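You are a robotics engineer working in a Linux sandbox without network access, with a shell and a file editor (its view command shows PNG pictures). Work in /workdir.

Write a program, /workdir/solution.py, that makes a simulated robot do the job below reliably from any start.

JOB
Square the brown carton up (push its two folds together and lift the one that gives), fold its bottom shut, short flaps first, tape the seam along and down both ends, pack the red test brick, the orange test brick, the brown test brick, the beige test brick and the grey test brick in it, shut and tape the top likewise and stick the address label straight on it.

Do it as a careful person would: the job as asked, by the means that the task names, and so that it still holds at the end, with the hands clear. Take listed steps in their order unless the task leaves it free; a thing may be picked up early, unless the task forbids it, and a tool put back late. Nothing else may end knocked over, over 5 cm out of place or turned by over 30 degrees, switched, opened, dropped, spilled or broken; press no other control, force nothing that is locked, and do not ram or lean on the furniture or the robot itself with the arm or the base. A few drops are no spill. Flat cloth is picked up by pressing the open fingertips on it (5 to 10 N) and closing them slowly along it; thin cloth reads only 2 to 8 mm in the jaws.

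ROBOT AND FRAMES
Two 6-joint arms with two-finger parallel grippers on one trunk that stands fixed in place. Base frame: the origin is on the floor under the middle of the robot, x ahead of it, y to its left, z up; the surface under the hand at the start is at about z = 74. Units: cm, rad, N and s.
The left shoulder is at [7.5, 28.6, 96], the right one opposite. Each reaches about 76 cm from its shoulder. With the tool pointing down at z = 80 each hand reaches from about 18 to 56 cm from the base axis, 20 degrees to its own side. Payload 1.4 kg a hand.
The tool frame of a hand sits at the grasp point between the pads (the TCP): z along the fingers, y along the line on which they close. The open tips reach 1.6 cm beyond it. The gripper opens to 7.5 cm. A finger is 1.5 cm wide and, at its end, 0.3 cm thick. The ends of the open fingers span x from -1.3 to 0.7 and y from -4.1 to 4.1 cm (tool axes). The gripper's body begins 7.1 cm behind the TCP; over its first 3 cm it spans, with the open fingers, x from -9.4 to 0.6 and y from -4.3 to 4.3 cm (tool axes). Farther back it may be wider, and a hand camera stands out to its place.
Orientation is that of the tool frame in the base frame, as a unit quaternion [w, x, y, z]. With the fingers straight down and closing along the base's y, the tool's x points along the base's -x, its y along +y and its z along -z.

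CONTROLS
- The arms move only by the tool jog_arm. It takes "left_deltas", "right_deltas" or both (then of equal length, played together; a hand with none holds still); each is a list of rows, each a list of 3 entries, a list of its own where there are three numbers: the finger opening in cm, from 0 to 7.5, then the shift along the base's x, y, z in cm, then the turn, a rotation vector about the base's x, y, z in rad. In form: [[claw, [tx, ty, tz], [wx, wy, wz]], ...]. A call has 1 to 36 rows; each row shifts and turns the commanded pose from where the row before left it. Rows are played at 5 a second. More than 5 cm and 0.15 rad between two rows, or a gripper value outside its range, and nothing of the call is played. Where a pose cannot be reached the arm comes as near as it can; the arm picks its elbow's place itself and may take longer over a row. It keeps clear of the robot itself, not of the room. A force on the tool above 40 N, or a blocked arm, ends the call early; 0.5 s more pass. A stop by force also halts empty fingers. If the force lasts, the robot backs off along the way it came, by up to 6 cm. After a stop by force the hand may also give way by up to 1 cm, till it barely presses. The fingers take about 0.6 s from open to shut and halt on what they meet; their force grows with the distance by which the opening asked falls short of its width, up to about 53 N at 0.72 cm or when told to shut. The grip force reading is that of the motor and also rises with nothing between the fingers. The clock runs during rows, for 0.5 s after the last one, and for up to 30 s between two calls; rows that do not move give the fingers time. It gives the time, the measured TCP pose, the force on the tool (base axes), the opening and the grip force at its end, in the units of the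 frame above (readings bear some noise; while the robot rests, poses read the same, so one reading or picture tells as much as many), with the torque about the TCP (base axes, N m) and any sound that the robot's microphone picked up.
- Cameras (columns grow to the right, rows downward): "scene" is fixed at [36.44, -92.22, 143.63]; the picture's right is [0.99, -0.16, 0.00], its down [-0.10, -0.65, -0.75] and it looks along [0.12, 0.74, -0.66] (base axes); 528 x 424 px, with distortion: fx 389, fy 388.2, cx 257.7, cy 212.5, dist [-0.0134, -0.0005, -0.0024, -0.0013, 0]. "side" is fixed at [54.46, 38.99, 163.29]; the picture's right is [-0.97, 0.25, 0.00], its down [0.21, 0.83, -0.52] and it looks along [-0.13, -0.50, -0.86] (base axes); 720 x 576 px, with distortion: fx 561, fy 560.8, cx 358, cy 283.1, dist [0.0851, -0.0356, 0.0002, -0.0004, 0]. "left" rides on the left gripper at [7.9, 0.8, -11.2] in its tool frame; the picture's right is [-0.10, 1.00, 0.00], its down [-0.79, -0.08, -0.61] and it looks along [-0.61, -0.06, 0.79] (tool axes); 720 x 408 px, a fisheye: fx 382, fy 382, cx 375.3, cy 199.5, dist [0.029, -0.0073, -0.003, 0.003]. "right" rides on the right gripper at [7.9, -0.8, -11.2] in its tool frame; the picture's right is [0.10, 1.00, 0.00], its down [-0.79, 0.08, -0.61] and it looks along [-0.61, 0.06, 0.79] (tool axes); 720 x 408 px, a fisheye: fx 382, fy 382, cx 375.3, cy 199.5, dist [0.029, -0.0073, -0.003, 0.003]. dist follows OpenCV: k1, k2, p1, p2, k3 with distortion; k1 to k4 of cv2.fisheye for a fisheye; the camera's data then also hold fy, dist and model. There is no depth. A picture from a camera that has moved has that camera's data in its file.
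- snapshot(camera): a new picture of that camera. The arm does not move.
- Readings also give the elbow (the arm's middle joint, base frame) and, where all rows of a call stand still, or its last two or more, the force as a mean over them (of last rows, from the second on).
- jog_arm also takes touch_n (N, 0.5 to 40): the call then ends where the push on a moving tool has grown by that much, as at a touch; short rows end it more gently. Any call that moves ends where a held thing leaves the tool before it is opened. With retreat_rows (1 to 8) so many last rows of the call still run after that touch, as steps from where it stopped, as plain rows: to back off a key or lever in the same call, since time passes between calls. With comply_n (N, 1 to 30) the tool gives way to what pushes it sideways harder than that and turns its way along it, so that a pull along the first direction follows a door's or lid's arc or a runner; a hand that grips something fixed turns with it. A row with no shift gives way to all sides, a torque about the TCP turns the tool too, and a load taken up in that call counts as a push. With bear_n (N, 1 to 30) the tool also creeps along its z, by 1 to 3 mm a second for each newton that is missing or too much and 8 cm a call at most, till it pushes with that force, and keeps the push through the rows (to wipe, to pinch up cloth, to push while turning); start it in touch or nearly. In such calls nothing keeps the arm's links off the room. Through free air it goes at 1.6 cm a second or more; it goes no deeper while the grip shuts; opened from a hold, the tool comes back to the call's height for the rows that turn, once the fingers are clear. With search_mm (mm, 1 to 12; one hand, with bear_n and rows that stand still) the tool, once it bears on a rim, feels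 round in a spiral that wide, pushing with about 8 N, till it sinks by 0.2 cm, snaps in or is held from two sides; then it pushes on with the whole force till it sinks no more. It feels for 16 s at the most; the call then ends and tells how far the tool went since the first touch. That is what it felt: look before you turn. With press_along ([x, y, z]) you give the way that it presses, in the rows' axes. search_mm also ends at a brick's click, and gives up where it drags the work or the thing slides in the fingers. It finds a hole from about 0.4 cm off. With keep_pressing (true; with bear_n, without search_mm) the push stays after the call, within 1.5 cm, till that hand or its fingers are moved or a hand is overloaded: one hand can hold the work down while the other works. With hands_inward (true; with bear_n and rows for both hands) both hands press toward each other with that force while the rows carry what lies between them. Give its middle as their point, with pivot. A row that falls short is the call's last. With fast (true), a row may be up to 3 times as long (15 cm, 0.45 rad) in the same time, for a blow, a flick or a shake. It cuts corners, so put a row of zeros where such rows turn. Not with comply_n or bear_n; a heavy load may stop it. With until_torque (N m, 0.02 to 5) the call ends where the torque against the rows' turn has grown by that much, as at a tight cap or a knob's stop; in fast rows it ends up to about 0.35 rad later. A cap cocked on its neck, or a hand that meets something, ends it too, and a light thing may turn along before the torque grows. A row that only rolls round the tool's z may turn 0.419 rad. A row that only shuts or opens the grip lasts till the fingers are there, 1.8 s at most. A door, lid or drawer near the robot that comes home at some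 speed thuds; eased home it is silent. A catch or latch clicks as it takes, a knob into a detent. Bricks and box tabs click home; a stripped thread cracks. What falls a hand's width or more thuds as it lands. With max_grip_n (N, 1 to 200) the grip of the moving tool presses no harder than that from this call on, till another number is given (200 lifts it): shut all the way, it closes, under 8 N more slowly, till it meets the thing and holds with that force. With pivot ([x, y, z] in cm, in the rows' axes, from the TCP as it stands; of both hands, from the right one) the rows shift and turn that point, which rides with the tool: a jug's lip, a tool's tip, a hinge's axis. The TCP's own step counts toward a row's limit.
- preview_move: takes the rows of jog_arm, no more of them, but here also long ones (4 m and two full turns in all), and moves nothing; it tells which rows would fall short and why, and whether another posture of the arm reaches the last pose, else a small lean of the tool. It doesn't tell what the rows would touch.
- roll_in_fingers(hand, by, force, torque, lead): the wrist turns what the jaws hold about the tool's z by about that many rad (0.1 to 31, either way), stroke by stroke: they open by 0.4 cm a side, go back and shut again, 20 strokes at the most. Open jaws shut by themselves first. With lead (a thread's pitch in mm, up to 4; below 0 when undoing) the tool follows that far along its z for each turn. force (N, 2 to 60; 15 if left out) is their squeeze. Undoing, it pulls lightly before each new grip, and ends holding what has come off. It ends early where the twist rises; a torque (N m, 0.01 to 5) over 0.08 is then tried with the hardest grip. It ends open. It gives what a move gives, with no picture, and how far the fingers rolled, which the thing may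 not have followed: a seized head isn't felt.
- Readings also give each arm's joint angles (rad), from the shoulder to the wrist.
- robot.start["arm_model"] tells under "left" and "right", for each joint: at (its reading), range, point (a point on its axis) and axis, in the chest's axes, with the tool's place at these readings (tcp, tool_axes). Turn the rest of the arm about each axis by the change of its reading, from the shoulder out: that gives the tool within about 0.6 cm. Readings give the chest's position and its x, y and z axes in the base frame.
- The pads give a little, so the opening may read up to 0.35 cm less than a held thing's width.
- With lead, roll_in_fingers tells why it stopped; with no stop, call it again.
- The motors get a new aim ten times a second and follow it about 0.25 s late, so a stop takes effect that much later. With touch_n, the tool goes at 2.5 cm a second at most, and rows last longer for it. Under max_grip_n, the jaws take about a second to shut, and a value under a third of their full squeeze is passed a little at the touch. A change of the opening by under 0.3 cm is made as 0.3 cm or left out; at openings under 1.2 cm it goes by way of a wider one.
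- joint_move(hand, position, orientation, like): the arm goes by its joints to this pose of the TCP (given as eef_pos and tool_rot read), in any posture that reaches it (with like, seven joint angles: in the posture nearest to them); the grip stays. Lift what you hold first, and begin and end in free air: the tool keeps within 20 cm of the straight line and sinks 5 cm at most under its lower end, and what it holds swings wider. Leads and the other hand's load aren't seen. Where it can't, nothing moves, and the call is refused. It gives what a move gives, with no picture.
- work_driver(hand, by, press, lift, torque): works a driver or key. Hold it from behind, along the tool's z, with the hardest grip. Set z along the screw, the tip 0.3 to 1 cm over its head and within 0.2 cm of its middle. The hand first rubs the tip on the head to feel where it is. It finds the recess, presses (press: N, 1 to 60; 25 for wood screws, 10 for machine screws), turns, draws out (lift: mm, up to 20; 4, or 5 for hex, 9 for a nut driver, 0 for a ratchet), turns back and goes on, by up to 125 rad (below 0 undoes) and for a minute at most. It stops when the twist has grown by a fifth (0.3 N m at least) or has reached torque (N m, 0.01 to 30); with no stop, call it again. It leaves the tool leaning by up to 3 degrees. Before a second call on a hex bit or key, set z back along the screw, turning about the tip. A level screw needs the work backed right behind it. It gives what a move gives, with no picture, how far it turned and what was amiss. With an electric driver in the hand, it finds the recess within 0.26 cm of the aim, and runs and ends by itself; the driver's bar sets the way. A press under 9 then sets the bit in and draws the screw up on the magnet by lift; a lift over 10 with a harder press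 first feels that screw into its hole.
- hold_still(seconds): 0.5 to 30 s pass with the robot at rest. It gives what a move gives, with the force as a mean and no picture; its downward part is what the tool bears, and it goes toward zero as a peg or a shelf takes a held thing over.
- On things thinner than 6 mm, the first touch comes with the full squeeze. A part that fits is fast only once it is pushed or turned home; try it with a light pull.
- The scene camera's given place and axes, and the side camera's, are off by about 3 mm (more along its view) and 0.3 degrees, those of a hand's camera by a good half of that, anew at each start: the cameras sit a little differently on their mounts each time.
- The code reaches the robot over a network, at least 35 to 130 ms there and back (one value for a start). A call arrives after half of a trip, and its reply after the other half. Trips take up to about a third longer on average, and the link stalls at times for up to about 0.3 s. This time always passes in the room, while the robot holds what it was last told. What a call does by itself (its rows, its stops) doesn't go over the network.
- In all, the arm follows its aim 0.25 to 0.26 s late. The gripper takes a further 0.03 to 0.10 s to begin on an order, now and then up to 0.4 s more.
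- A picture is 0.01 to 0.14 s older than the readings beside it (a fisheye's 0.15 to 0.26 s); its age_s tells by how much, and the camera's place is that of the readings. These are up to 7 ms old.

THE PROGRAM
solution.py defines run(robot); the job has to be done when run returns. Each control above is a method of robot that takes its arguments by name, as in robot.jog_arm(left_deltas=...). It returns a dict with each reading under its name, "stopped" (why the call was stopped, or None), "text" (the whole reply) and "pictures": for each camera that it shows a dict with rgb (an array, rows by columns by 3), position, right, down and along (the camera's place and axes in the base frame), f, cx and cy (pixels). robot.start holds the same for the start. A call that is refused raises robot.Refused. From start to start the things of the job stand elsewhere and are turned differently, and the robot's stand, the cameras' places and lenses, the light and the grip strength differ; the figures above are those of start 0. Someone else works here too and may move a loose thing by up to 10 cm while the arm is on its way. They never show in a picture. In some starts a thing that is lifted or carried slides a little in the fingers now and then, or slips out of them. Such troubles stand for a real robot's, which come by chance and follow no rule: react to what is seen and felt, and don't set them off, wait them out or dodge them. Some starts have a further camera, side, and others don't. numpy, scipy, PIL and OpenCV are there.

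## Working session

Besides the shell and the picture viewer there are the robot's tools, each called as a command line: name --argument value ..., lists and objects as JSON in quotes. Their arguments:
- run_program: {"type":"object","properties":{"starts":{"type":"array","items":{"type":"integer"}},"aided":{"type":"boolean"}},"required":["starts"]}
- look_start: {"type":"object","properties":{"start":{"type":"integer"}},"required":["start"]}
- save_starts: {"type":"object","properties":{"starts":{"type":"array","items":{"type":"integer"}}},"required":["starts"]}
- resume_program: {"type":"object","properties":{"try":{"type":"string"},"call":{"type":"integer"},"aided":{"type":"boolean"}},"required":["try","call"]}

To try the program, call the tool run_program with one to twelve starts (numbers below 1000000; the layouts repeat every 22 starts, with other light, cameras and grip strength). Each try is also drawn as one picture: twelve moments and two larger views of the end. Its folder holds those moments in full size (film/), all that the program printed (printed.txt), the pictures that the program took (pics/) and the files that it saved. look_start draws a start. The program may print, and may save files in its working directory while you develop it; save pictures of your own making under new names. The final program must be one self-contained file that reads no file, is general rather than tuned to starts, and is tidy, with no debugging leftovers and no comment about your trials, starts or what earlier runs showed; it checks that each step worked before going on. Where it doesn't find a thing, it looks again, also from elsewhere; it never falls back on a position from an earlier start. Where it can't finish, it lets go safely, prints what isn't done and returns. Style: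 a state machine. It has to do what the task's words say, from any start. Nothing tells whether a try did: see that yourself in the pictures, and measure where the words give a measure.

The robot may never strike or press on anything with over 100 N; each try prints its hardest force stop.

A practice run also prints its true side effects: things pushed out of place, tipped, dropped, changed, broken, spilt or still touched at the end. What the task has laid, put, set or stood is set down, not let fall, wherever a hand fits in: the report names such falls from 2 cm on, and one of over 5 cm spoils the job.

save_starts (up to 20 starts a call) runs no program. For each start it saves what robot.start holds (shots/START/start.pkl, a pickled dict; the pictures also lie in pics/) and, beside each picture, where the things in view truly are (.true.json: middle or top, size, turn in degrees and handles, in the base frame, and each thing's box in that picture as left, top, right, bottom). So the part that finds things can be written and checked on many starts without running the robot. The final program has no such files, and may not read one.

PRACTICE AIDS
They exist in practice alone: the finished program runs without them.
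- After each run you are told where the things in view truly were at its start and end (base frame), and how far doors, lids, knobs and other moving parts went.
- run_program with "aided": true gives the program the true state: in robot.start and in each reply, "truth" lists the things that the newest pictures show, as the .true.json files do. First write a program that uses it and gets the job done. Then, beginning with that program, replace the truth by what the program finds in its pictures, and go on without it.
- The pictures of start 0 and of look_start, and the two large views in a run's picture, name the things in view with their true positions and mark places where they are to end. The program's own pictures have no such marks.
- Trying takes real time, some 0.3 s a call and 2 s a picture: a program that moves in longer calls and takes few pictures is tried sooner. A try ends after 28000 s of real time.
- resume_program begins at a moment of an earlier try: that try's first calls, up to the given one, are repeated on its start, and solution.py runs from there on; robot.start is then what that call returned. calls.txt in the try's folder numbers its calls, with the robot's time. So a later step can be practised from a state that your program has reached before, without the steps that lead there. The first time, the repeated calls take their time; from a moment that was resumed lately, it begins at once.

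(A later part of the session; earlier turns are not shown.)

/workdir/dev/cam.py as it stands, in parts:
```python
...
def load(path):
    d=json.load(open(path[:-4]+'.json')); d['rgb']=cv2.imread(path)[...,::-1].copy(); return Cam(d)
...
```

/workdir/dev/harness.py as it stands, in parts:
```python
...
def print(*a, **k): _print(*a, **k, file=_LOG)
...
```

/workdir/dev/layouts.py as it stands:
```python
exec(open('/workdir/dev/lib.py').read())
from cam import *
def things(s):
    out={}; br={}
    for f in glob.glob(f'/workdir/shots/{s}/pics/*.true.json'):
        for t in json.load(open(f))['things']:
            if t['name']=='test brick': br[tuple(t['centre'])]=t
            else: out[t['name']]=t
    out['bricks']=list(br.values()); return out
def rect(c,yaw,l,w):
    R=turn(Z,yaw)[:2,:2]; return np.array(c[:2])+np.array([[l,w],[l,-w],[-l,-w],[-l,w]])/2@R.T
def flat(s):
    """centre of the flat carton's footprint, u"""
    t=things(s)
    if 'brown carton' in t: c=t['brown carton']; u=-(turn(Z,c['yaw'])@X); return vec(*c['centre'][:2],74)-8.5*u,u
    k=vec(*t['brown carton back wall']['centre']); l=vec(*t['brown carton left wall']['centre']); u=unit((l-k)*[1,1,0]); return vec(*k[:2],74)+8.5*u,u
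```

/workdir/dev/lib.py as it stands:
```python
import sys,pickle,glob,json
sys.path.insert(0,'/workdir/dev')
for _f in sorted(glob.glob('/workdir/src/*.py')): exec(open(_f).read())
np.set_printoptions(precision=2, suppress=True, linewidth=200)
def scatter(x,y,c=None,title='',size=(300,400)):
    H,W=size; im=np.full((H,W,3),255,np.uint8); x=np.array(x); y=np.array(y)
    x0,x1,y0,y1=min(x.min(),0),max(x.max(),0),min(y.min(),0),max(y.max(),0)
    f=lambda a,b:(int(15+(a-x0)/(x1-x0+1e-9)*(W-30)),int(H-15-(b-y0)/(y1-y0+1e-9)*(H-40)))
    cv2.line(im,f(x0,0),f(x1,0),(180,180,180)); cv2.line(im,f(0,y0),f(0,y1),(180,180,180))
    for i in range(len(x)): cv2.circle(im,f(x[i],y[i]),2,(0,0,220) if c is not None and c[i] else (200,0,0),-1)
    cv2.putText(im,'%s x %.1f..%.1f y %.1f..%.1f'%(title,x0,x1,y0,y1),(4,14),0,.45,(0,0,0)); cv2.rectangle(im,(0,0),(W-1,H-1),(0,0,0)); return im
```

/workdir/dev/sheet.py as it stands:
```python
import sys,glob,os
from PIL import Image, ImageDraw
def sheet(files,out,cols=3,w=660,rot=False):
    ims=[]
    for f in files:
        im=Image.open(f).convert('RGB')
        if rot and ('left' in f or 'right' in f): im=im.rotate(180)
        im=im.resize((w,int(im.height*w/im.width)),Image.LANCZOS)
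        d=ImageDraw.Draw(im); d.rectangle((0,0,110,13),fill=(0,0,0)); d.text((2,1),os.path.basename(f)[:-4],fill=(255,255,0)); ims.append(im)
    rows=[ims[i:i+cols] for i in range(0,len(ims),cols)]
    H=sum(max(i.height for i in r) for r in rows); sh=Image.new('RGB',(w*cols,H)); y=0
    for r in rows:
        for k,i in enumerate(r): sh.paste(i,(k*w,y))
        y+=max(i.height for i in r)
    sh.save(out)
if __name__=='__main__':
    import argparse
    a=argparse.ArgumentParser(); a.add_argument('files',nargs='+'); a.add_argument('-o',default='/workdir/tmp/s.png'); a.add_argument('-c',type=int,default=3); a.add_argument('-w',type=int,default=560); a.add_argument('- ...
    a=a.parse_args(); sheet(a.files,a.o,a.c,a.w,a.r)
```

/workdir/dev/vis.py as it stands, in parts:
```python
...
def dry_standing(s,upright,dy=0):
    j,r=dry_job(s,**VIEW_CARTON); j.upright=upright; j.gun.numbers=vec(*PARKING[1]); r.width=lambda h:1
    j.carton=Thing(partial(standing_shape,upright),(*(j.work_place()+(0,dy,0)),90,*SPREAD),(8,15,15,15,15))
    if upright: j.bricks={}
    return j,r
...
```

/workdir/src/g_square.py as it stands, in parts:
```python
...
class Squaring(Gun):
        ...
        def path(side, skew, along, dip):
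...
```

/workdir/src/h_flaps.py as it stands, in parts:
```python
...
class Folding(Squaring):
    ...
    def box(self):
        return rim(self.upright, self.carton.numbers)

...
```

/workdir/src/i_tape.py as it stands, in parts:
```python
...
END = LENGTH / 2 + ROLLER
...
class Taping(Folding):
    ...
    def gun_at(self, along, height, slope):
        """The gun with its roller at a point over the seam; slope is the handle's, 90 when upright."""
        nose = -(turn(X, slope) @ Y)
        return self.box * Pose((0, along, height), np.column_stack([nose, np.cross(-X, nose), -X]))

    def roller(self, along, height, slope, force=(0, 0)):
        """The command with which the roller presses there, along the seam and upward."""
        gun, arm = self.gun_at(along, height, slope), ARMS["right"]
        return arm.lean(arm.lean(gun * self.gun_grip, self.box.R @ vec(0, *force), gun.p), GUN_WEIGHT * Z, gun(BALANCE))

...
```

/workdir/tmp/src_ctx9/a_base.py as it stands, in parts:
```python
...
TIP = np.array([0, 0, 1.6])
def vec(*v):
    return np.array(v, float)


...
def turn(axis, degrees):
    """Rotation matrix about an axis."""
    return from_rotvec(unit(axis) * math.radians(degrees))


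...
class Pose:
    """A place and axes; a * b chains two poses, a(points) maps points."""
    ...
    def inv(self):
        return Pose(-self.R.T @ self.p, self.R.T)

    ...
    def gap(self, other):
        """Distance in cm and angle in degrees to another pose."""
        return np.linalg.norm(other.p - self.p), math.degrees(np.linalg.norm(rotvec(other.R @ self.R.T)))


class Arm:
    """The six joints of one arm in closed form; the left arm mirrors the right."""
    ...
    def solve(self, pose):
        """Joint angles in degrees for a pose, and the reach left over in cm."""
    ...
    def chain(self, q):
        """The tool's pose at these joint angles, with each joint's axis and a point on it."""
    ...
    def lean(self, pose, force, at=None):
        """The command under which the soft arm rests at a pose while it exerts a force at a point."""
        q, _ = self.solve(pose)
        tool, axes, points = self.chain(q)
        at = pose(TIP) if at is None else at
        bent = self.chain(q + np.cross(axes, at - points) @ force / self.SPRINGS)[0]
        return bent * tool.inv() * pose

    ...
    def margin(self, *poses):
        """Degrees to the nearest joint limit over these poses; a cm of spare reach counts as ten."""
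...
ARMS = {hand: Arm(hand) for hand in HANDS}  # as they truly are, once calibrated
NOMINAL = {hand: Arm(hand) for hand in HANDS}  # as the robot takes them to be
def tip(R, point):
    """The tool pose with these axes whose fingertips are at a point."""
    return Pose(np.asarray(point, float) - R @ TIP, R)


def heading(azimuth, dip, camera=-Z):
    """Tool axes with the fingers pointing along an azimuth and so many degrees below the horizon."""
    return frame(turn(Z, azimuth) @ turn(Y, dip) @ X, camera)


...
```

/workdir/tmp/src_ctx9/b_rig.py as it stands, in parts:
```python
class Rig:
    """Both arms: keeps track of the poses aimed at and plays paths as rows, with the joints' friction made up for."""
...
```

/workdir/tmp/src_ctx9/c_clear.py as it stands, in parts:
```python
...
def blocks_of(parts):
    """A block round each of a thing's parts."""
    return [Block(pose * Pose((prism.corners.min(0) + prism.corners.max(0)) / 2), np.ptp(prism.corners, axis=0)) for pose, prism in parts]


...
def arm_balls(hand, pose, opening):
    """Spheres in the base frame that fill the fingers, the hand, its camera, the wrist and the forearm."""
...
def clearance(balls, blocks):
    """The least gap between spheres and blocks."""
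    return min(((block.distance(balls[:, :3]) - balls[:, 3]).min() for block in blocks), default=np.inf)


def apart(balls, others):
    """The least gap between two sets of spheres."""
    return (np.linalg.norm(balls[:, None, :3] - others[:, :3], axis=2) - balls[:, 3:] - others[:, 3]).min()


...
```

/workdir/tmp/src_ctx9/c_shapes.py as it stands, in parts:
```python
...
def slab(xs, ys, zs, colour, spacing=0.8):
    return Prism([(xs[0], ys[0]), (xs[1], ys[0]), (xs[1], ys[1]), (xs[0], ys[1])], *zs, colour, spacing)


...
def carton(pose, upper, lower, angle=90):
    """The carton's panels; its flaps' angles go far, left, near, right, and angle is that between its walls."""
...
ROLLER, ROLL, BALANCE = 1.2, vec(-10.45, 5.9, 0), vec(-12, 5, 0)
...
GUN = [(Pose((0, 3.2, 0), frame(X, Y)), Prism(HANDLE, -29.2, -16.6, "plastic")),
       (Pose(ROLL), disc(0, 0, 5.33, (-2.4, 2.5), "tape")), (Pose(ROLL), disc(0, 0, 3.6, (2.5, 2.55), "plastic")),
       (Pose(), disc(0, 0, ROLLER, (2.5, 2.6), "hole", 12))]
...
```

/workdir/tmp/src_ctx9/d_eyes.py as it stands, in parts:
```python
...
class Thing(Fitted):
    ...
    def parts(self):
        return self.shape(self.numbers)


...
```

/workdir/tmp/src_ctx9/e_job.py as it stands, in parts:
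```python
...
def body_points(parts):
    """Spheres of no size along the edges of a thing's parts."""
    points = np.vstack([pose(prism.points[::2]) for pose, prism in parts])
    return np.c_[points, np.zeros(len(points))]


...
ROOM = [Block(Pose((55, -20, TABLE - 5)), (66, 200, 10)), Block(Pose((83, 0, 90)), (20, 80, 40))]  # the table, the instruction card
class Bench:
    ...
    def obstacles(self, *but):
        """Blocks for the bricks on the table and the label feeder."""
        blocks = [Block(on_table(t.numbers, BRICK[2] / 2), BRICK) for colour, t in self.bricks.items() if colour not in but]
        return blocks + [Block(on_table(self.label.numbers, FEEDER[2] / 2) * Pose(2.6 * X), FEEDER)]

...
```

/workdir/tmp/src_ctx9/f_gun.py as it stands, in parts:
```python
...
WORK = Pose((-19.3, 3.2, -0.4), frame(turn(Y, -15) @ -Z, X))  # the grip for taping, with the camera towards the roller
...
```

```bash
cd /workdir && cat tmp/t22.py; python3 - <<'E'
import pickle,numpy as np,sys
sys.path.insert(0,'dev')
from lib import *
np.set_printoptions(precision=2,suppress=True,linewidth=200)
m,saved=pickle.load(open('runs/065_start154/ckpt.pkl','rb'))
for n in (176,177,178,179,183,197,198,200,202,204,206,208,210):
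    if n not in saved: continue
    st=pickle.loads(saved[n]); l=st['last']
    print(n,[ (h,np.round(l[h+'_eef_pos'],1),'cmd-read',np.round(st['sent'][h][0]-l[h+'_eef_pos'],1),'F',np.round(l.get(h+'_mean force',l[h+'_wrist_force']))) for h in ('left','right')])
E
python3 dev/sheet.py runs/065_start154/pics/{236,238,244,246}_scene.png -c 2 -w 700
```

```text
import pickle,sys
m,s=pickle.load(open('runs/%s/ckpt.pkl'%sys.argv[1],'rb'))
for n in map(int,sys.argv[2:]):
    l=pickle.loads(s[n])['last']
    print(n,[t[:420] for t in l['text'].split('\n') if not t.startswith(('left_','chest','right_g','right_m','right_t','right_elbow','time'))])
176 [('left', array([ 41.6, -19.4,  94.3]), 'cmd-read', array([-1.9,  2.4, -6.1]), 'F', array([-4.,  6.,  5.])), ('right', array([ 42.1, -30.4,  94.4]), 'cmd-read', array([-3. , -0.2, -2.8]), 'F', array([ 2., -1.,  9.]))]
177 [('left', array([ 41.8, -19.1,  94.2]), 'cmd-read', array([-2.4,  3.6, -7.4]), 'F', array([-6.,  7.,  7.])), ('right', array([ 42.1, -30.4,  94.4]), 'cmd-read', array([-3. , -0.2, -2.8]), 'F', array([ 2., -1.,  8.]))]
178 [('left', array([ 41.8, -19.2,  94.2]), 'cmd-read', array([-2.4,  3.7, -7.5]), 'F', array([-5.,  6.,  7.])), ('right', array([ 42.1, -30.4,  94.4]), 'cmd-read', array([-3. , -0.2, -2.8]), 'F', array([ 2., -0.,  9.]))]
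179 [('left', array([ 41.8, -19.2,  94.2]), 'cmd-read', array([-2.5,  3.7, -7.5]), 'F', array([-5.,  5.,  7.])), ('right', array([ 35.6, -41.6, 103.9]), 'cmd-read', array([ 0.4, -0.1,  0.3]), 'F', array([ 0.,  2., -0.]))]
183 [('left', array([ 41.8, -19.2,  94.2]), 'cmd-read', array([-2.5,  3.7, -7.6]), 'F', array([-4.,  4.,  7.])), ('right', array([ 30. , -50.4, 102.9]), 'cmd-read', array([0.3, 0. , 0.3]), 'F', array([-0.,  4., -1.]))]
197 [('left', array([ 41.9, -19.2,  94.2]), 'cmd-read', array([-2.5,  3.7, -7.6]), 'F', array([-1.,  2.,  9.])), ('right', array([ 56.2, -46.4, 104.8]), 'cmd-read', array([0.2, 0.3, 3.1]), 'F', array([ 0., -0., -1.]))]
198 [('left', array([ 41.9, -19.2,  94.2]), 'cmd-read', array([-2.5,  3.7, -7.6]), 'F', array([-1.,  1.,  9.])), ('right', array([ 56.2, -46.4, 104.8]), 'cmd-read', array([0.2, 0.3, 3.1]), 'F', array([ 0.,  0., -2.]))]
200 [('left', array([ 42.2, -20. ,  94.3]), 'cmd-read', array([-2.5,  3.2, -7.9]), 'F', array([-1.,  1., 10.])), ('right', array([ 54.2, -42.8, 103.6]), 'cmd-read', array([-1.5,  3.4,  2.3]), 'F', array([-2., -1., -4.]))]
202 [('left', array([ 42.2, -20. ,  94.2]), 'cmd-read', array([-2.5,  3.2, -7.9]), 'F', array([-0.,  1., 10.])), ('right', array([ 54.3, -42.8, 105.2]), 'cmd-read', array([-1.7,  3.5,  4.1]), 'F', array([ 2., -2., -8.]))]
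204 [('left', array([ 42.2, -20. ,  94.2]), 'cmd-read', array([-2.5,  3.2, -7.9]), 'F', array([-0.,  1., 10.])), ('right', array([ 54.3, -42.8, 107.1]), 'cmd-read', array([-1.9,  3.6,  4.3]), 'F', array([ 1., -2., -8.]))]
206 [('left', array([ 42.2, -20. ,  94.2]), 'cmd-read', array([-2.5,  3.2, -7.9]), 'F', array([-0.,  1., 10.])), ('right', array([ 54.3, -42.8, 108.7]), 'cmd-read', array([-2. ,  3.6,  4.3]), 'F', array([ 1., -1., -8.]))]
208 [('left', array([ 41.8, -19.1,  94.3]), 'cmd-read', array([-2.4,  3.5, -6. ]), 'F', array([ 4., -5.,  8.])), ('right', array([ 55. , -44.4, 110.1]), 'cmd-read', array([-0.2,  0.5,  4.5]), 'F', array([ 3., -3., -4.]))]
210 [('left', array([ 41.8, -19.1,  94.3]), 'cmd-read', array([-2.4,  3.5, -6. ]), 'F', array([ 3., -4.,  8.])), ('right', array([ 51.2, -37.8, 114.9]), 'cmd-read', array([0.1, 0.6, 4.8]), 'F', array([ 6., -4.,  0.]))]
```

View /workdir/tmp/s.png

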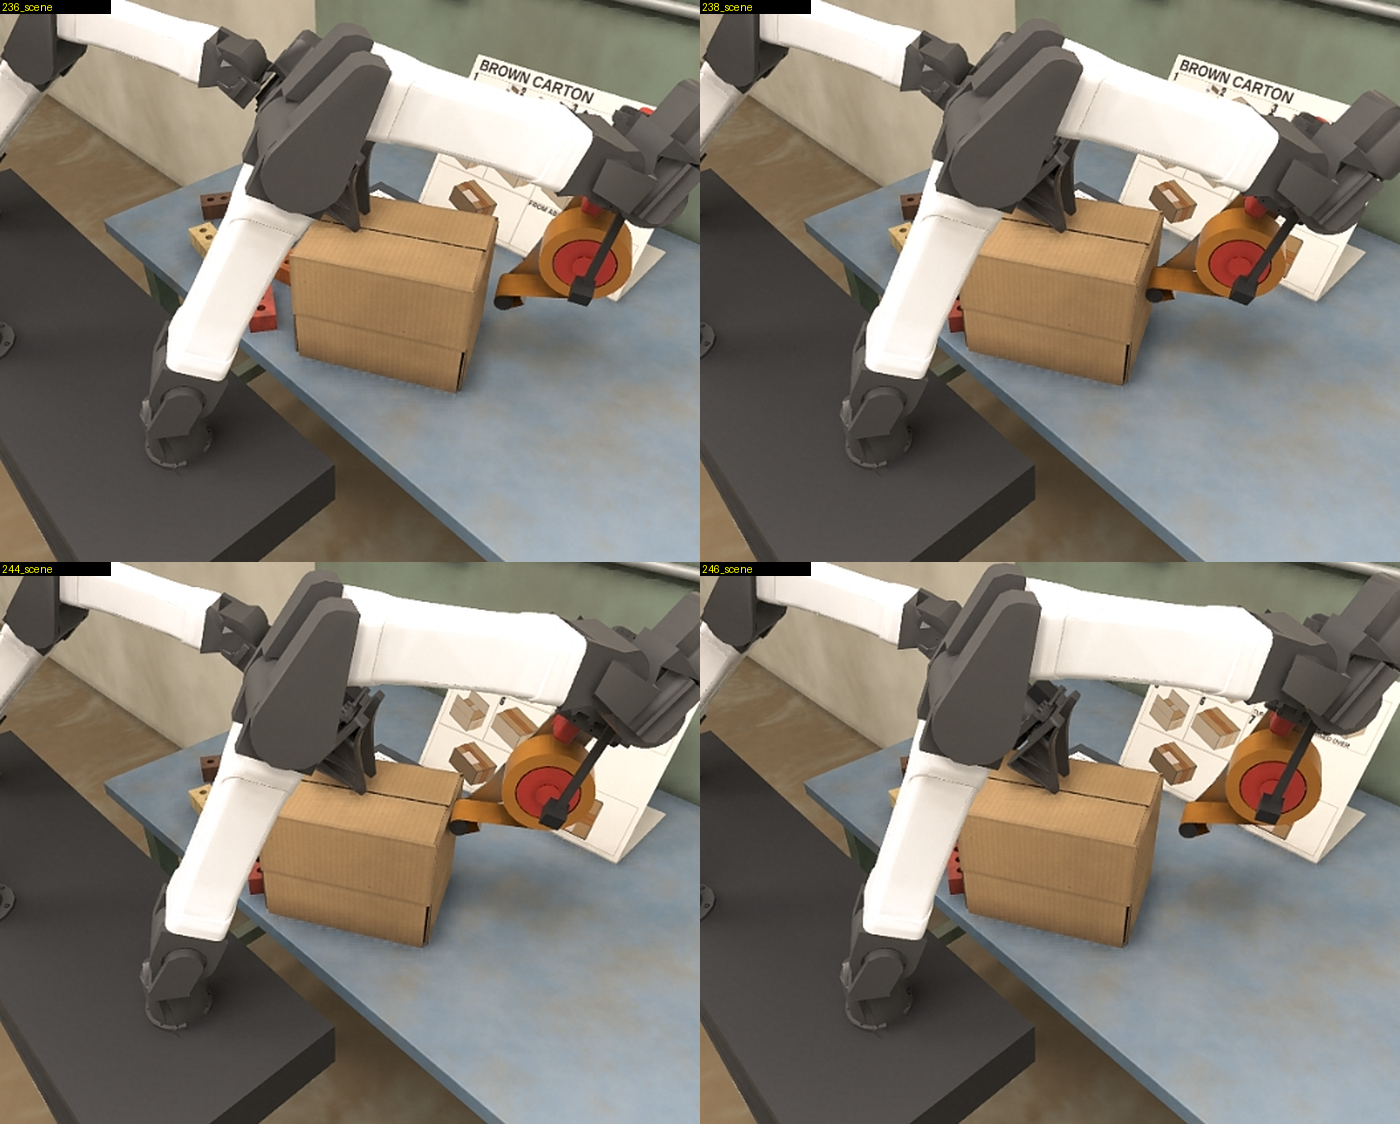

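```bash
cd /workdir && cat > tmp/t30.py <<'E'
import pickle,numpy as np,sys
sys.path.insert(0,'dev')
from lib import *
np.set_printoptions(precision=1,suppress=True,linewidth=200)
def est(st,h,point,weight=None,arms=None):
    l=st['last']; q=np.degrees(np.delete(l[h+'_joint angles'],2)); qc=NOMINAL[h].solve(Pose(*st['sent'][h]))[0]
    tool,axes,pts=NOMINAL[h].chain(q)
    tau=(qc-q-Rig.SAG)*Arm.SPRINGS
    if weight: tau-=np.cross(axes,tool(weight[1])-pts)@(weight[0]*Z)
    J=np.cross(axes,tool(point)-pts); w=1/(Rig.FRICTION*Arm.SPRINGS)
    F=np.linalg.lstsq(J*w[:,None],tau*w,rcond=None)[0]
    return F,(tau-J@F)*w
run=sys.argv[1]; yaw=float(sys.argv[2])
m,saved=pickle.load(open('runs/%s/ckpt.pkl'%run,'rb'))
R=turn(Z,yaw).T
for n in map(int,sys.argv[3:]):
    st=pickle.loads(saved[n])
    Fl,rl=est(st,'left',TIP); Fr,rr=est(st,'right',WORK.inv().p,(5,WORK.inv()(BALANCE)))
    print(n,'left',R@Fl,rl,'right',R@Fr,rr)
E
python3 tmp/t30.py 065_start154 28 178 197 198 200 202 204 206 208 210 212 214; echo; python3 tmp/t30.py 064_start154 28 197 199 201 203 205;  echo; python3 tmp/t30.py 064_start113 31 205 207 209 211 213; echo;  python3 tmp/t30.py 050_start4 18 98 99 100 102 104 106 110 112 113
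```

```text
178 left [-0.3  4.3 -5.1] [-0.5  3.2 -2.7  0.5 -0.7 -1.1] right [ -4.7   0.4 -11.9] [ 1.4  1.4 -0.5  0.4 -0.  -0.5]
197 left [-0.4  3.9 -5.8] [-0.3  2.7 -2.4  0.5 -0.5 -1.2] right [ 2.2  0.5 -1.3] [-2.5 -0.9  6.2 -2.7 -0.1  1.9]
198 left [-0.4  3.9 -5.8] [-0.3  2.7 -2.4  0.5 -0.5 -1.2] right [ 2.2  0.5 -1.3] [-2.5 -0.9  6.2 -2.7 -0.1  1.9]
200 left [-0.5  2.1 -6.7] [-0.4  2.6 -2.3  0.5 -0.7 -1.6] right [ 4.6  5.3 -1.3] [-3.1 -1.6  8.5 -3.7  1.8  4.1]
202 left [-0.5  2.1 -6.7] [-0.4  2.6 -2.3  0.5 -0.7 -1.6] right [4.3 4.7 0.6] [-2.3 -3.   7.7 -3.2  2.8  4.4]
204 left [-0.5  2.1 -6.7] [-0.4  2.6 -2.3  0.5 -0.7 -1.6] right [4.6 4.8 0.3] [-2.6 -3.5  8.5 -3.4  2.6  4.4]
206 left [-0.5  2.2 -6.7] [-0.3  2.6 -2.3  0.5 -0.7 -1.6] right [4.8 4.8 0.3] [-2.7 -3.5  8.9 -3.5  2.7  4.7]
208 left [-0.5  5.5 -3.8] [-0.1  1.9 -1.7  0.4 -0.4 -1.1] right [ 2.4  0.3 -1.6] [-1.8 -2.9  5.6 -2.1  0.7  2. ]
210 left [-0.5  5.7 -3.5] [-0.   2.1 -1.9  0.4 -0.3 -1.2] right [ 2.6 -0.5 -3.7] [ 1.1 -2.5  0.1  0.4 -0.1 -0.8]
212 left [-0.5  5.6 -3.5] [-0.   2.1 -1.9  0.4 -0.3 -1.1] right [ 1.7  0.1 -4.6] [ 0.9 -1.4 -0.1  0.3  0.  -0.5]
214 left [-0.4  5.4 -3.7] [-0.1  2.2 -1.9  0.4 -0.4 -1.1] right [ 0.4  4.3 -1.9] [ 3.7 -1.6 -0.5  0.9 -0.3 -1.7]

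197 left [-0.4  3.9 -5.8] [-0.3  2.7 -2.4  0.5 -0.5 -1.2] right [ 2.2  0.5 -1.3] [-2.5 -0.9  6.2 -2.7 -0.1  1.9]
199 left [-0.3  1.2 -7.3] [-1.   2.1 -1.6  0.3 -1.1 -1.4] right [ 2.5  4.7 -1.3] [-1.7 -2.1  5.3 -2.2  0.8  2.1]
201 left [-0.3  1.3 -7.3] [-1.   2.1 -1.6  0.3 -1.1 -1.4] right [ 2.9  4.5 -0.1] [-1.8 -2.8  5.8 -2.3  1.4  2.8]
203 left [-0.4  4.  -5.6] [-0.3  0.8 -0.6  0.1 -0.5 -1.1] right [ 2.5  1.2 -4.7] [ 0.5 -3.1  1.4 -0.1  0.  -0.2]
205 left [-0.4  3.7 -5.7] [-0.3  0.8 -0.6  0.1 -0.5 -1.1] right [ 1.1  4.7 -3. ] [ 3.5 -2.  -0.2  0.8 -0.4 -1.7]

205 left [-0.5  6.5 -3.1] [-2.8  4.2 -4.2  0.9 -2.5 -1.5] right [-1.9  0.2  1. ] [ 1.4  3.3 -6.3  3.  -2.6 -4. ]
207 left [-0.5  4.9 -4.1] [-2.1  4.2 -4.1  0.9 -2.  -1.5] right [-2.1  4.1  0.4] [ 1.1  1.4 -4.3  2.4 -2.9 -3.9]
209 left [-0.5  5.5 -3.9] [-2.1  4.2 -4.2  0.9 -2.  -1.6] right [-3.6  3.2  2.5] [ 1.7  3.8 -6.5  2.7 -2.4 -3.8]
211 left [-0.9 11.1  1.2] [-2.7  5.1 -5.   1.  -2.4 -1.5] right [-2.   2.1  0.8] [-1.1  0.9 -1.3  1.6 -3.2 -3.2]
213 left [-0.8  9.4  0.4] [-2.6  4.9 -4.8  1.  -2.3 -1.4] right [-1.2  4.9  0.9] [-3.9  1.2 -0.9  1.3 -5.3 -3.8]

98 left [  0.9  -4.4 -14.6] [-1.9 -2.8  3.6 -0.9 -1.3  0.4] right [ 1.2  0.5 -1.8] [-0.6  0.6  0.9 -0.7  1.5  1.8]
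99 left [  0.9  -4.4 -14.6] [-1.9 -2.8  3.6 -0.9 -1.3  0.4] right [ 2.2  0.6 -3.3] [ 0.3 -1.5  1.2 -0.8  3.6  3.2]
100 left [  0.3  -5.9 -15. ] [-1.8 -3.   3.8 -0.9 -1.3  0.1] right [ 1.2  4.6 -2.5] [ 0.3 -0.6  0.2 -0.2  1.2  1. ]
102 left [  0.3  -5.9 -15. ] [-1.8 -3.   3.8 -0.9 -1.3  0.1] right [ 1.   1.5 -1.6] [ 0.4 -0.8  0.  -0.1  2.1  1.6]
104 left [  0.5  -2.2 -12.5] [-1.2 -3.8  4.1 -0.9 -0.8  0.4] right [  2.   -1.8 -10.3] [ 1.  -0.9  0.3 -0.2  1.1  0.6]
106 left [  0.5  -2.3 -12.5] [-1.2 -3.8  4.1 -0.9 -0.8  0.4] right [-0.4  0.7 -9. ] [ 0.7  0.6 -0.1 -0.2  1.1  0.7]
110 left [ 0.3  0.4 -9.7] [-1.  -0.2  3.8 -1.4 -1.   0.1] right [-0.4  0.7 -9.1] [ 0.7  0.6 -0.1 -0.1  1.   0.6]
112 left [ 0.3  0.4 -9.7] [-1.  -0.2  3.8 -1.4 -1.   0.1] right [  4.5  -3.3 -12.8] [ 0.8 -0.1  1.1 -0.4  0.3 -0.1]
113 left [ 0.3  0.3 -9.8] [-1.1 -0.3  4.1 -1.4 -1.1  0.1] right [ 2.6  0.3 -4.6] [-0.2  1.3  4.  -4.1  1.7 -0.5]
```

```bash
cd /workdir && dev/ol 064_start113 170 "== tape" | sed -E 's/kbf.*carton/carton/' | sed -n 7,22p; ls runs/064_start154/pics | grep png | tail -22 | tr '\n' ' '; echo; ls runs/064_start113/pics | grep png | tail -22| tr '\n' ' '; grep -n "" runs/064_start154/calls.txt | sed -n 200,212p | cut -c1-150
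```

```text
   TRUE #211 roll [-12.4   1.4  85. ] -> [ -1.4 -13.2  -1. ] F[ 2. -8. -0.] carton [34.2, -32.4, 87.7] yaw -59.0 tilt 90; pe gun [4
#213 t466 jog r p[ 42.9 -31.4 111. ] F[ 3. -5. -3.] w2.18 heard: rip
   TRUE #213 roll [-3.   1.4 80. ] -> [-3.5 -3.8 -2.2] F[-0. -6. -3.] carton [28.6, -23.4, 87.6] yaw -70.0 tilt 89; pe gun [43.5, -
#216 t472 jog l p[ 47.  -21.   99.7] F[-1.  1. -1.] w0.44 heard: snap // stops so far: 1 // stopped in row 7 (left hand): the arm was blocked; the commanded pose is now t
#217 t476 jog l p[ 46.8 -20.6 100.8] F[-3.  1.  7.] w0.40 stops so far: 2 // stopped in row 11 (left hand): the arm was blocked; the commanded pose is now the measured on
#218 t481 jog r p[ 33.7 -20.7 105. ] F[ 3. -5.  0.] w2.18 stops so far: 2
#219 t486 jog r p[ 28.5 -11.5 104.8] F[-1. -9. -1.] w2.18 stops so far: 2
   TRUE #219 roll [10.5  1.4 42. ] -> [-7.9  7.6 -2.7] F[-5. -7. -1.] carton [31.2, -8.1, 87.6] yaw -110.0 tilt 90; pe gun [30.2, -1
#221 t488 jog r p[ 27.5  -9.5 105.4] F[  0. -10.  -3.] w2.18 stops so far: 2
   TRUE #221 roll [12.4  1.4 40. ] -> [-7.4  8.8 -1.1] F[-5. -9. -3.] carton [31.0, -8.2, 87.6] yaw -109.0 tilt 90; pe gun [29.5, -
#223 t490 jog r p[ 27.2  -8.7 105. ] F[-3. -3.  5.] w2.18 stops so far: 2
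   TRUE #223 roll [13.6 -0.8 40. ] -> [-7.2  9.2 -0.9] F[-4. -1.  5.] carton [30.9, -8.3, 87.6] yaw -109.0 tilt 90; pe gun [29.1, -
#225 t496 jog l p[ 44.4 -19.2 101. ] F[ 2. -0. 13.] w0.40 | r p[ 27.1  -9.3 104. ] F[-2. -0.  2.] w2.18 stops so far: 3 // stopped in row 22 (left hand): the arm was bloc
   TRUE #225 roll [13.6 -0.8 40. ] -> [-8.5  8.3 -1.1] F[-2.  1.  2.] carton [29.9, -8.8, 87.5] yaw -107.0 tilt 89; pe gun [29.1, -
tape: the taping was stopped
== END tape #226
217_right.png 226_scene.png 227_left.png 228_right.png 230_scene.png 232_scene.png 234_scene.png 236_scene.png 238_scene.png 244_scene.png 246_scene.png 248_scene.png 250_scene.png 252_scene.png 254_scene.png 257_scene.png 259_scene.png 261_scene.png 263_scene.png 265_scene.png 266_left.png 274_right.png 
197_scene.png 198_left.png 199_right.png 203_scene.png 204_right.png 205_left.png 223_scene.png 224_left.png 225_right.png 228_right.png 235_scene.png 236_left.png 237_right.png 239_scene.png 241_scene.png 243_scene.png 245_scene.png 247_scene.png 253_scene.png 255_scene.png 257_scene.png 259_scene.png 200:200 461.0 s snapshot
201:201 464.6 s jog_arm
202:202 464.7 s snapshot
203:203 468.1 s jog_arm
204:204 468.1 s snapshot
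205:205 473.3 s jog_arm
206:206 473.4 s snapshot
207:207 477.2 s jog_arm
208:208 479.2 s jog_arm
209:209 481.1 s jog_arm
210:210 486.4 s jog_arm
211:211 491.5 s jog_arm
212:212 491.6 s snapshot
```

```bash
cd /workdir && python3 dev/sheet.py runs/064_start154/pics/{236,238}_scene.png runs/064_start113/pics/{243,245,247,253}_scene.png -c 2 -w 760
```

```text
(no output)
```

View /workdir/tmp/s.png

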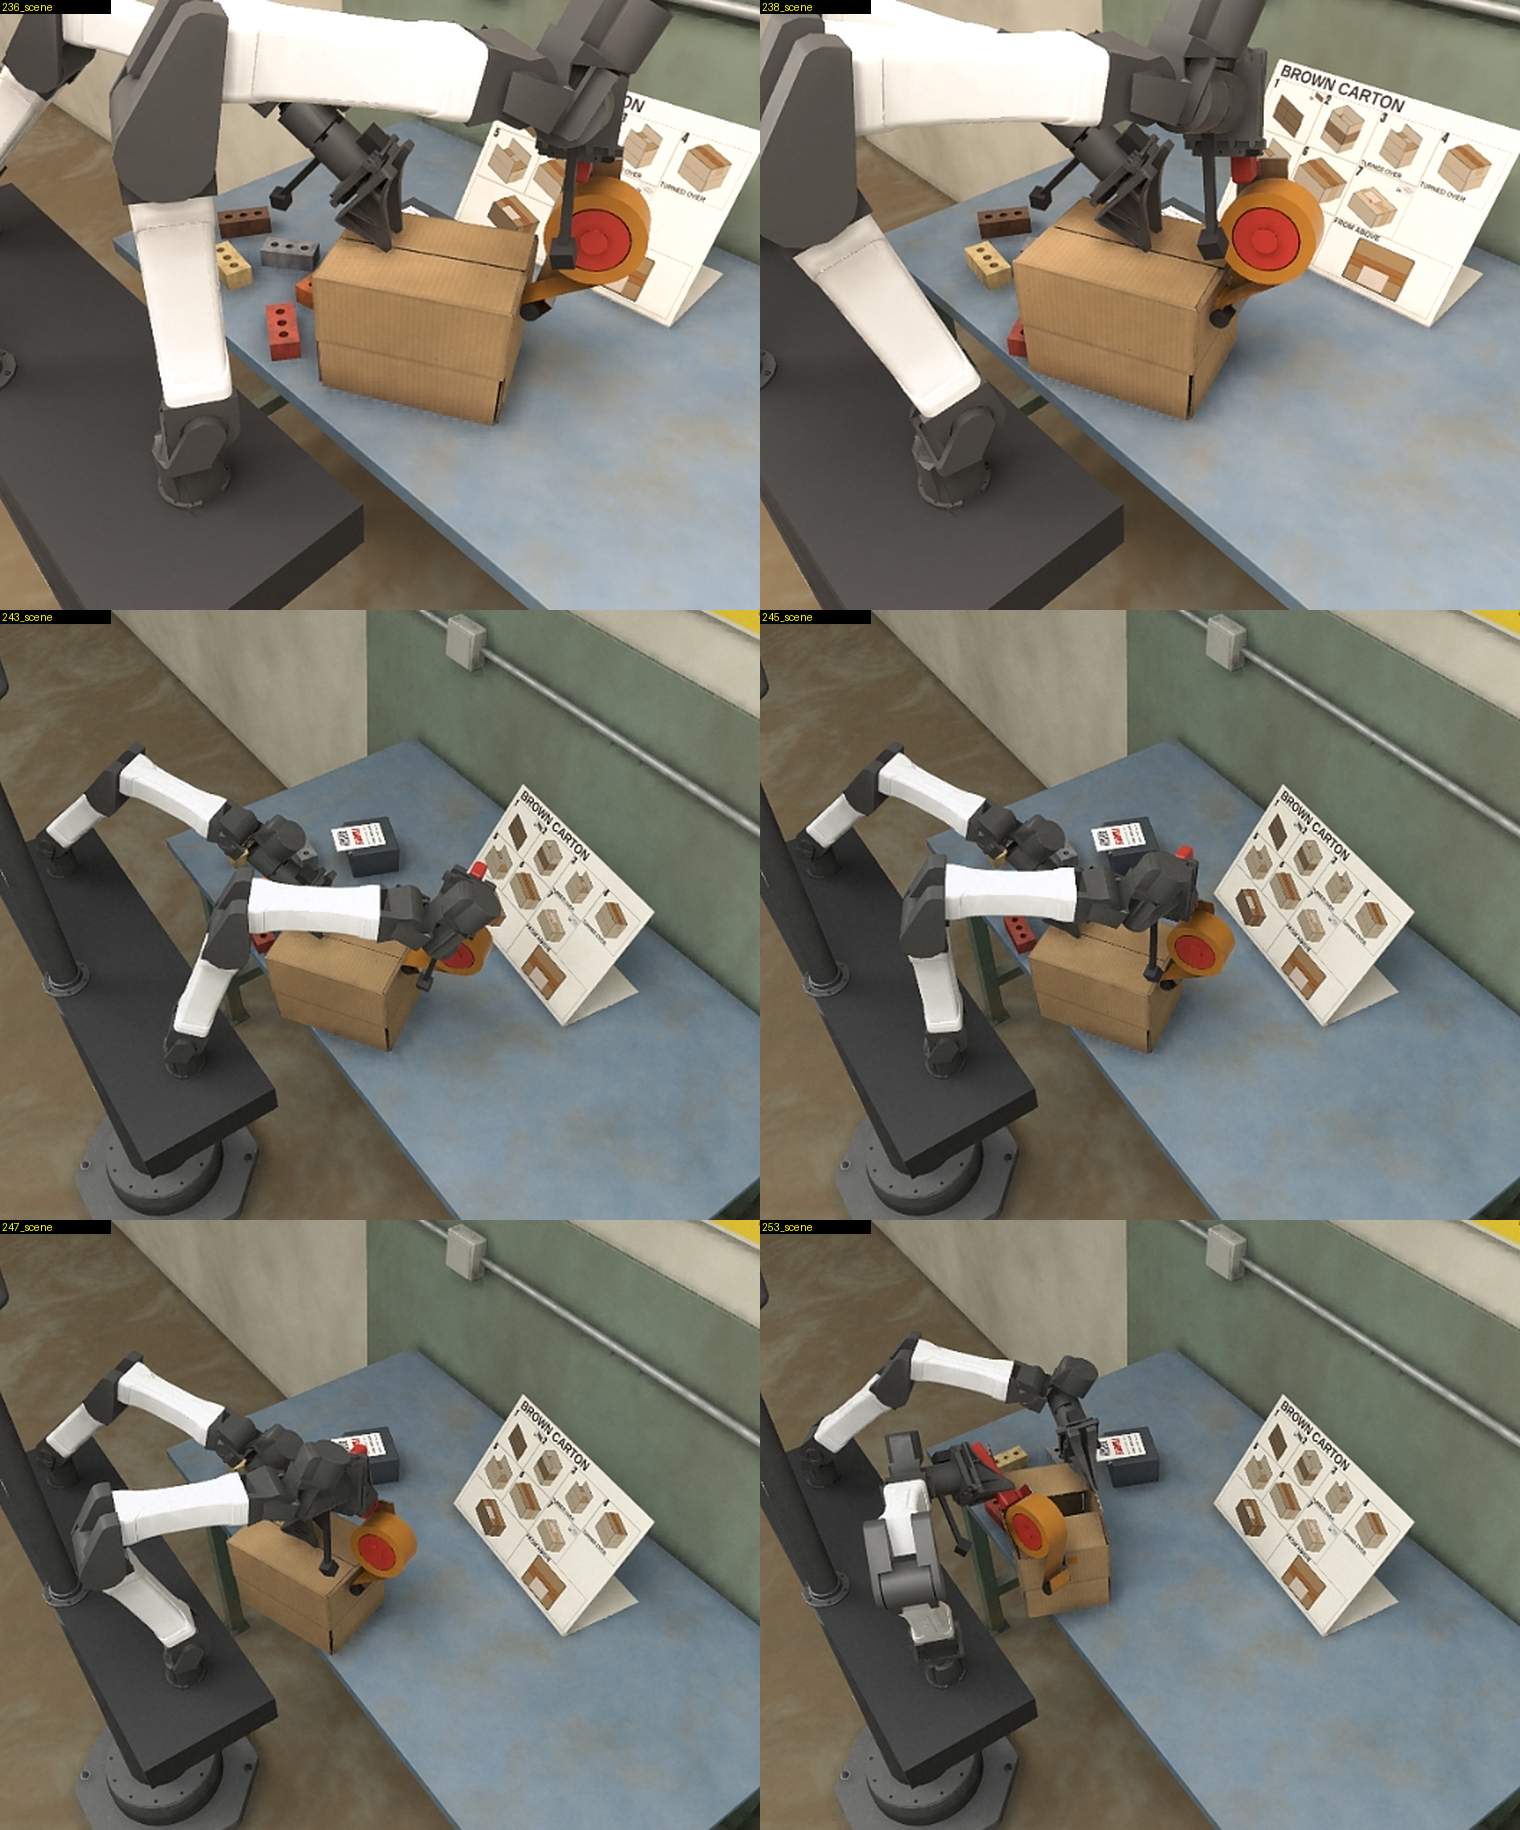

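```bash
cd /workdir && cat dev/lib.py; grep -n "def dry_job" -A32 dev/vis.py; cat tmp/t13.py | head -40
```

```text
import sys,pickle,glob,json
sys.path.insert(0,'/workdir/dev')
for _f in sorted(glob.glob('/workdir/src/*.py')): exec(open(_f).read())
np.set_printoptions(precision=2, suppress=True, linewidth=200)
def scatter(x,y,c=None,title='',size=(300,400)):
    H,W=size; im=np.full((H,W,3),255,np.uint8); x=np.array(x); y=np.array(y)
    x0,x1,y0,y1=min(x.min(),0),max(x.max(),0),min(y.min(),0),max(y.max(),0)
    f=lambda a,b:(int(15+(a-x0)/(x1-x0+1e-9)*(W-30)),int(H-15-(b-y0)/(y1-y0+1e-9)*(H-40)))
    cv2.line(im,f(x0,0),f(x1,0),(180,180,180)); cv2.line(im,f(0,y0),f(0,y1),(180,180,180))
    for i in range(len(x)): cv2.circle(im,f(x[i],y[i]),2,(0,0,220) if c is not None and c[i] else (200,0,0),-1)
    cv2.putText(im,'%s x %.1f..%.1f y %.1f..%.1f'%(title,x0,x1,y0,y1),(4,14),0,.45,(0,0,0)); cv2.rectangle(im,(0,0),(W-1,H-1),(0,0,0)); return im
65:def dry_job(s,**k):
66-    j,r=dry(**k); t=things(s); l=t['address label']
67-    j.carton=Thing(flat_shape,true_flat(s)); j.gun=Thing(gun_shape,pickle.load(open('/workdir/tmp/guns.pkl','rb'))[s]); j.gun_home=j.gun.numbers.copy(); j.label=Thing(label_shape,(*l['centre'][:2],l['yaw']+90))
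68-    j.bricks={c:Thing(partial(brick_shape,c),(*b['centre'][:2],b['yaw'])) for c,b in zip(BRICK_COLOURS,t['bricks'])}
69-    j.look=lambda *a,**k: True; j.holds_gun=lambda: True; r.job=j; return j,r
70-_P=None
71-def fake_shot(hand,poses,w=7.5):
72-    global _P
73-    if _P is None: _P=pickle.load(open('/workdir/shots/4/start.pkl','rb'))['pictures']
74-    rig=FakeRig({h:NOMINAL[h].solve(poses[h])[0] for h in HANDS},{h:w for h in HANDS}); p=dict(_P[hand])
75-    if hand in HANDS:
76-        s=1 if hand=='left' else -1; C=poses[hand]*Pose((7.9,.8*s,-11.2),np.column_stack([(-.1*s,1,0),(-.79,-.08*s,-.61),(-.61,-.06*s,.79)]))
77-        p.update(position=C.p,right=C.R[:,0],down=C.R[:,1],along=C.R[:,2])
78-    x=Shot(hand,p,rig); x.pose=x.given; x.mask_arms(); return x
79-def visible(shot,parts):
80-    P=np.vstack([a(b.points) for a,b in parts]); return (shot.sample(shot.free,shot.project(P)[None])>.9).mean()
81-
82-def dry_standing(s,upright,dy=0):
83-    j,r=dry_job(s,**VIEW_CARTON); j.upright=upright; j.gun.numbers=vec(*PARKING[1]); r.width=lambda h:1
84-    j.carton=Thing(partial(standing_shape,upright),(*(j.work_place()+(0,dy,0)),90,*SPREAD),(8,15,15,15,15))
85-    if upright: j.bricks={}
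86-    return j,r
87-def names():
88-    n=len(finger_balls(0)); return ['fin']*n+['body']*12+['neck']*2+['stalk']*6+['cam']+['wr0','wr1','wr2','pitch']+['fore']*6+['upper']*7
89-def closest(L,R,wl=0,wr=0):
90-    a,b=arm_balls('left',L,wl),arm_balls('right',R,wr); d=np.linalg.norm(a[:,None,:3]-b[None,:,:3],axis=2)-a[:,None,3]-b[None,:,3]; i,k=np.unravel_index(d.argmin(),d.shape); N=names(); return '%.1f %s-%s'%(d.min(),N[i],N[k])
exec(open('/workdir/dev/vis.py').read())
for s,u in ((4,0),(5,0),(4,1),(5,1)):
    j,r=dry_standing(s,u); r.width=lambda h:0.27; j.carton.numbers[3]=90 if u else 77; j.carton.numbers[4:]=0; u or j.crease_flaps(); j.short_flaps(); j.long_flaps(); j.note('end')
    print(s,u,'|'.join(r.out))
```

```bash
cd /workdir && cat > tmp/t31.py <<'E'
exec(open('/workdir/dev/vis.py').read())
import sys
L,R=ARMS['left'],ARMS['right']
up=int(sys.argv[1]); s=int(sys.argv[2])
j,r=dry_standing(s,up); j.carton.numbers[3:]=90; j.gun_grip=WORK; box=j.box; print(box.p)
blocks=blocks_of(j.carton.parts()); obs=j.obstacles()
def nmax(pose,mu,gap=8.4):
    F=box.R@vec(0,mu,-1); g=pose.gap(L.lean(pose,10*F))[0]; return 10*gap/g
for slope in (45,35,25):
    path=[(11.6,1.37,slope+3,(0,-7)),(END,-0.8,slope,(-7,0)),(END,-5,slope,(-7,0)),(4,1.37,60,(0,-7))]
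    act=[arm_balls('right',j.gun_at(*p[:3])*WORK,2) for p in path]; cmd=[arm_balls('right',j.roller(*p),2) for p in path]
    gun=[body_points([(j.gun_at(*p[:3])*a,b) for a,b in GUN]+[(j.gun_at(*p[:3]),slab((-17,1),(-1,6),(-3,-2.6),'card'))]) for p in path]
    print('slope',slope,'right margin',[round(R.margin(j.gun_at(*p[:3])*WORK,j.roller(*p))) for p in path])
    out=[]
    for az in range(-170,-99,10):
      for dip in (5,12,20,28,36,45,55):
        for roll in (-90,-60,-30,0,30,60,90):
          Rm=heading(az,dip)@turn(Z,roll)
          for v in (3.5,5,6.5):
            for u in (0,3,6,9,11):
                pose=box*tip(Rm,(v,u,0.4+abs(Rm[2,0])*1.0))
                if L.margin(pose)<4: continue
                N=min(nmax(pose,0.3),22); c=L.lean(pose,box.R@vec(0,.3*N,-N))
                score=N*(0.55-0.02*v)
                if score<4.3 or L.margin(c)<3: continue
                b=arm_balls('left',pose,0)
                own=clearance(b[b[:,3]>1],blocks+obs+ROOM)
                if own<0.7: continue
                g=min(min(apart(b,x),apart(b,y)) for x,y in zip(act[:3],gun[:3]))
                if g<0.8: continue
                cb=arm_balls('left',c,0); gc=min(apart(cb,x) for x in cmd[:3])
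                if gc<3: continue
                out.append((score,N,az,dip,roll,v,u,g,gc,own,L.margin(pose,c),min(apart(b,act[3]),apart(b,gun[3]))))
    out.sort(reverse=True)
    for o in out[:10]: print('  score %.1f N %.1f az %d dip %d roll %d v %.1f u %d gun %.1f cmd %.1f own %.1f margin %.0f mid %.1f'%o)
E
time python3 tmp/t31.py 0 4
```

```text
[ 44.5 -26.   92.7]
slope 45 right margin [46, 31, 31, 47]
  score 6.7 N 14.9 az -140 dip 5 roll -90 v 5.0 u 11 gun 1.6 cmd 11.7 own 1.8 margin 8 mid 5.4
  score 6.6 N 14.6 az -140 dip 5 roll -60 v 5.0 u 11 gun 1.7 cmd 11.4 own 1.9 margin 8 mid 5.0
  score 6.4 N 14.3 az -130 dip 5 roll -90 v 5.0 u 11 gun 1.5 cmd 11.6 own 2.1 margin 17 mid 5.6
  score 6.3 N 14.0 az -140 dip 5 roll -60 v 5.0 u 9 gun 1.8 cmd 10.9 own 0.8 margin 9 mid 3.6
  score 6.2 N 13.8 az -140 dip 5 roll -30 v 5.0 u 11 gun 1.8 cmd 11.2 own 2.1 margin 9 mid 4.8
  score 6.2 N 13.7 az -130 dip 5 roll -60 v 5.0 u 11 gun 1.6 cmd 11.4 own 2.3 margin 18 mid 5.1
  score 6.1 N 14.5 az -140 dip 5 roll -90 v 6.5 u 11 gun 3.1 cmd 12.4 own 2.9 margin 7 mid 6.3
  score 6.0 N 14.3 az -130 dip 5 roll -90 v 6.5 u 11 gun 3.0 cmd 12.4 own 3.1 margin 16 mid 6.5
  score 6.0 N 14.3 az -140 dip 5 roll -60 v 6.5 u 11 gun 3.2 cmd 12.2 own 2.9 margin 7 mid 5.9
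  score 5.9 N 13.2 az -140 dip 5 roll -30 v 5.0 u 9 gun 1.9 cmd 10.5 own 1.4 margin 9 mid 3.3
slope 35 right margin [38, 24, 24, 47]
  score 6.7 N 14.9 az -140 dip 5 roll -90 v 5.0 u 11 gun 1.6 cmd 9.3 own 1.8 margin 8 mid 5.4
  score 6.6 N 14.6 az -140 dip 5 roll -60 v 5.0 u 11 gun 1.6 cmd 9.4 own 1.9 margin 8 mid 5.0
  score 6.4 N 14.3 az -130 dip 5 roll -90 v 5.0 u 11 gun 1.5 cmd 9.7 own 2.1 margin 17 mid 5.6
  score 6.3 N 14.0 az -140 dip 5 roll -60 v 5.0 u 9 gun 1.9 cmd 8.6 own 0.8 margin 9 mid 3.6
  score 6.2 N 13.8 az -140 dip 5 roll -30 v 5.0 u 11 gun 1.7 cmd 9.6 own 2.1 margin 9 mid 4.8
  score 6.2 N 13.7 az -130 dip 5 roll -60 v 5.0 u 11 gun 1.5 cmd 9.7 own 2.3 margin 18 mid 5.1
  score 6.1 N 14.5 az -140 dip 5 roll -90 v 6.5 u 11 gun 3.1 cmd 9.9 own 2.9 margin 7 mid 6.3
  score 6.0 N 14.3 az -130 dip 5 roll -90 v 6.5 u 11 gun 3.0 cmd 10.3 own 3.1 margin 16 mid 6.5
  score 6.0 N 14.3 az -140 dip 5 roll -60 v 6.5 u 11 gun 3.1 cmd 9.8 own 2.9 margin 7 mid 5.9
  score 5.9 N 13.2 az -140 dip 5 roll -30 v 5.0 u 9 gun 2.0 cmd 8.9 own 1.4 margin 9 mid 3.3
slope 25 right margin [32, 20, 20, 47]
  score 6.7 N 14.9 az -140 dip 5 roll -90 v 5.0 u 11 gun 1.7 cmd 7.5 own 1.8 margin 8 mid 5.4
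  score 6.6 N 14.6 az -140 dip 5 roll -60 v 5.0 u 11 gun 1.6 cmd 7.5 own 1.9 margin 8 mid 5.0
  score 6.4 N 14.3 az -130 dip 5 roll -90 v 5.0 u 11 gun 1.6 cmd 7.8 own 2.1 margin 17 mid 5.6
  score 6.3 N 14.0 az -140 dip 5 roll -60 v 5.0 u 9 gun 1.9 cmd 6.8 own 0.8 margin 9 mid 3.6
  score 6.2 N 13.8 az -140 dip 5 roll -30 v 5.0 u 11 gun 1.7 cmd 7.6 own 2.1 margin 9 mid 4.8
  score 6.2 N 13.7 az -130 dip 5 roll -60 v 5.0 u 11 gun 1.6 cmd 7.8 own 2.3 margin 18 mid 5.1
  score 6.1 N 14.5 az -140 dip 5 roll -90 v 6.5 u 11 gun 3.1 cmd 8.1 own 2.9 margin 7 mid 6.3
  score 6.0 N 14.3 az -130 dip 5 roll -90 v 6.5 u 11 gun 3.1 cmd 8.4 own 3.1 margin 16 mid 6.5
  score 6.0 N 14.3 az -140 dip 5 roll -60 v 6.5 u 11 gun 3.1 cmd 8.0 own 2.9 margin 7 mid 5.9
  score 5.9 N 13.2 az -140 dip 5 roll -30 v 5.0 u 9 gun 2.1 cmd 7.0 own 1.4 margin 9 mid 3.3
real	0m17.680s
user	0m16.515s
sys	0m1.208s
```

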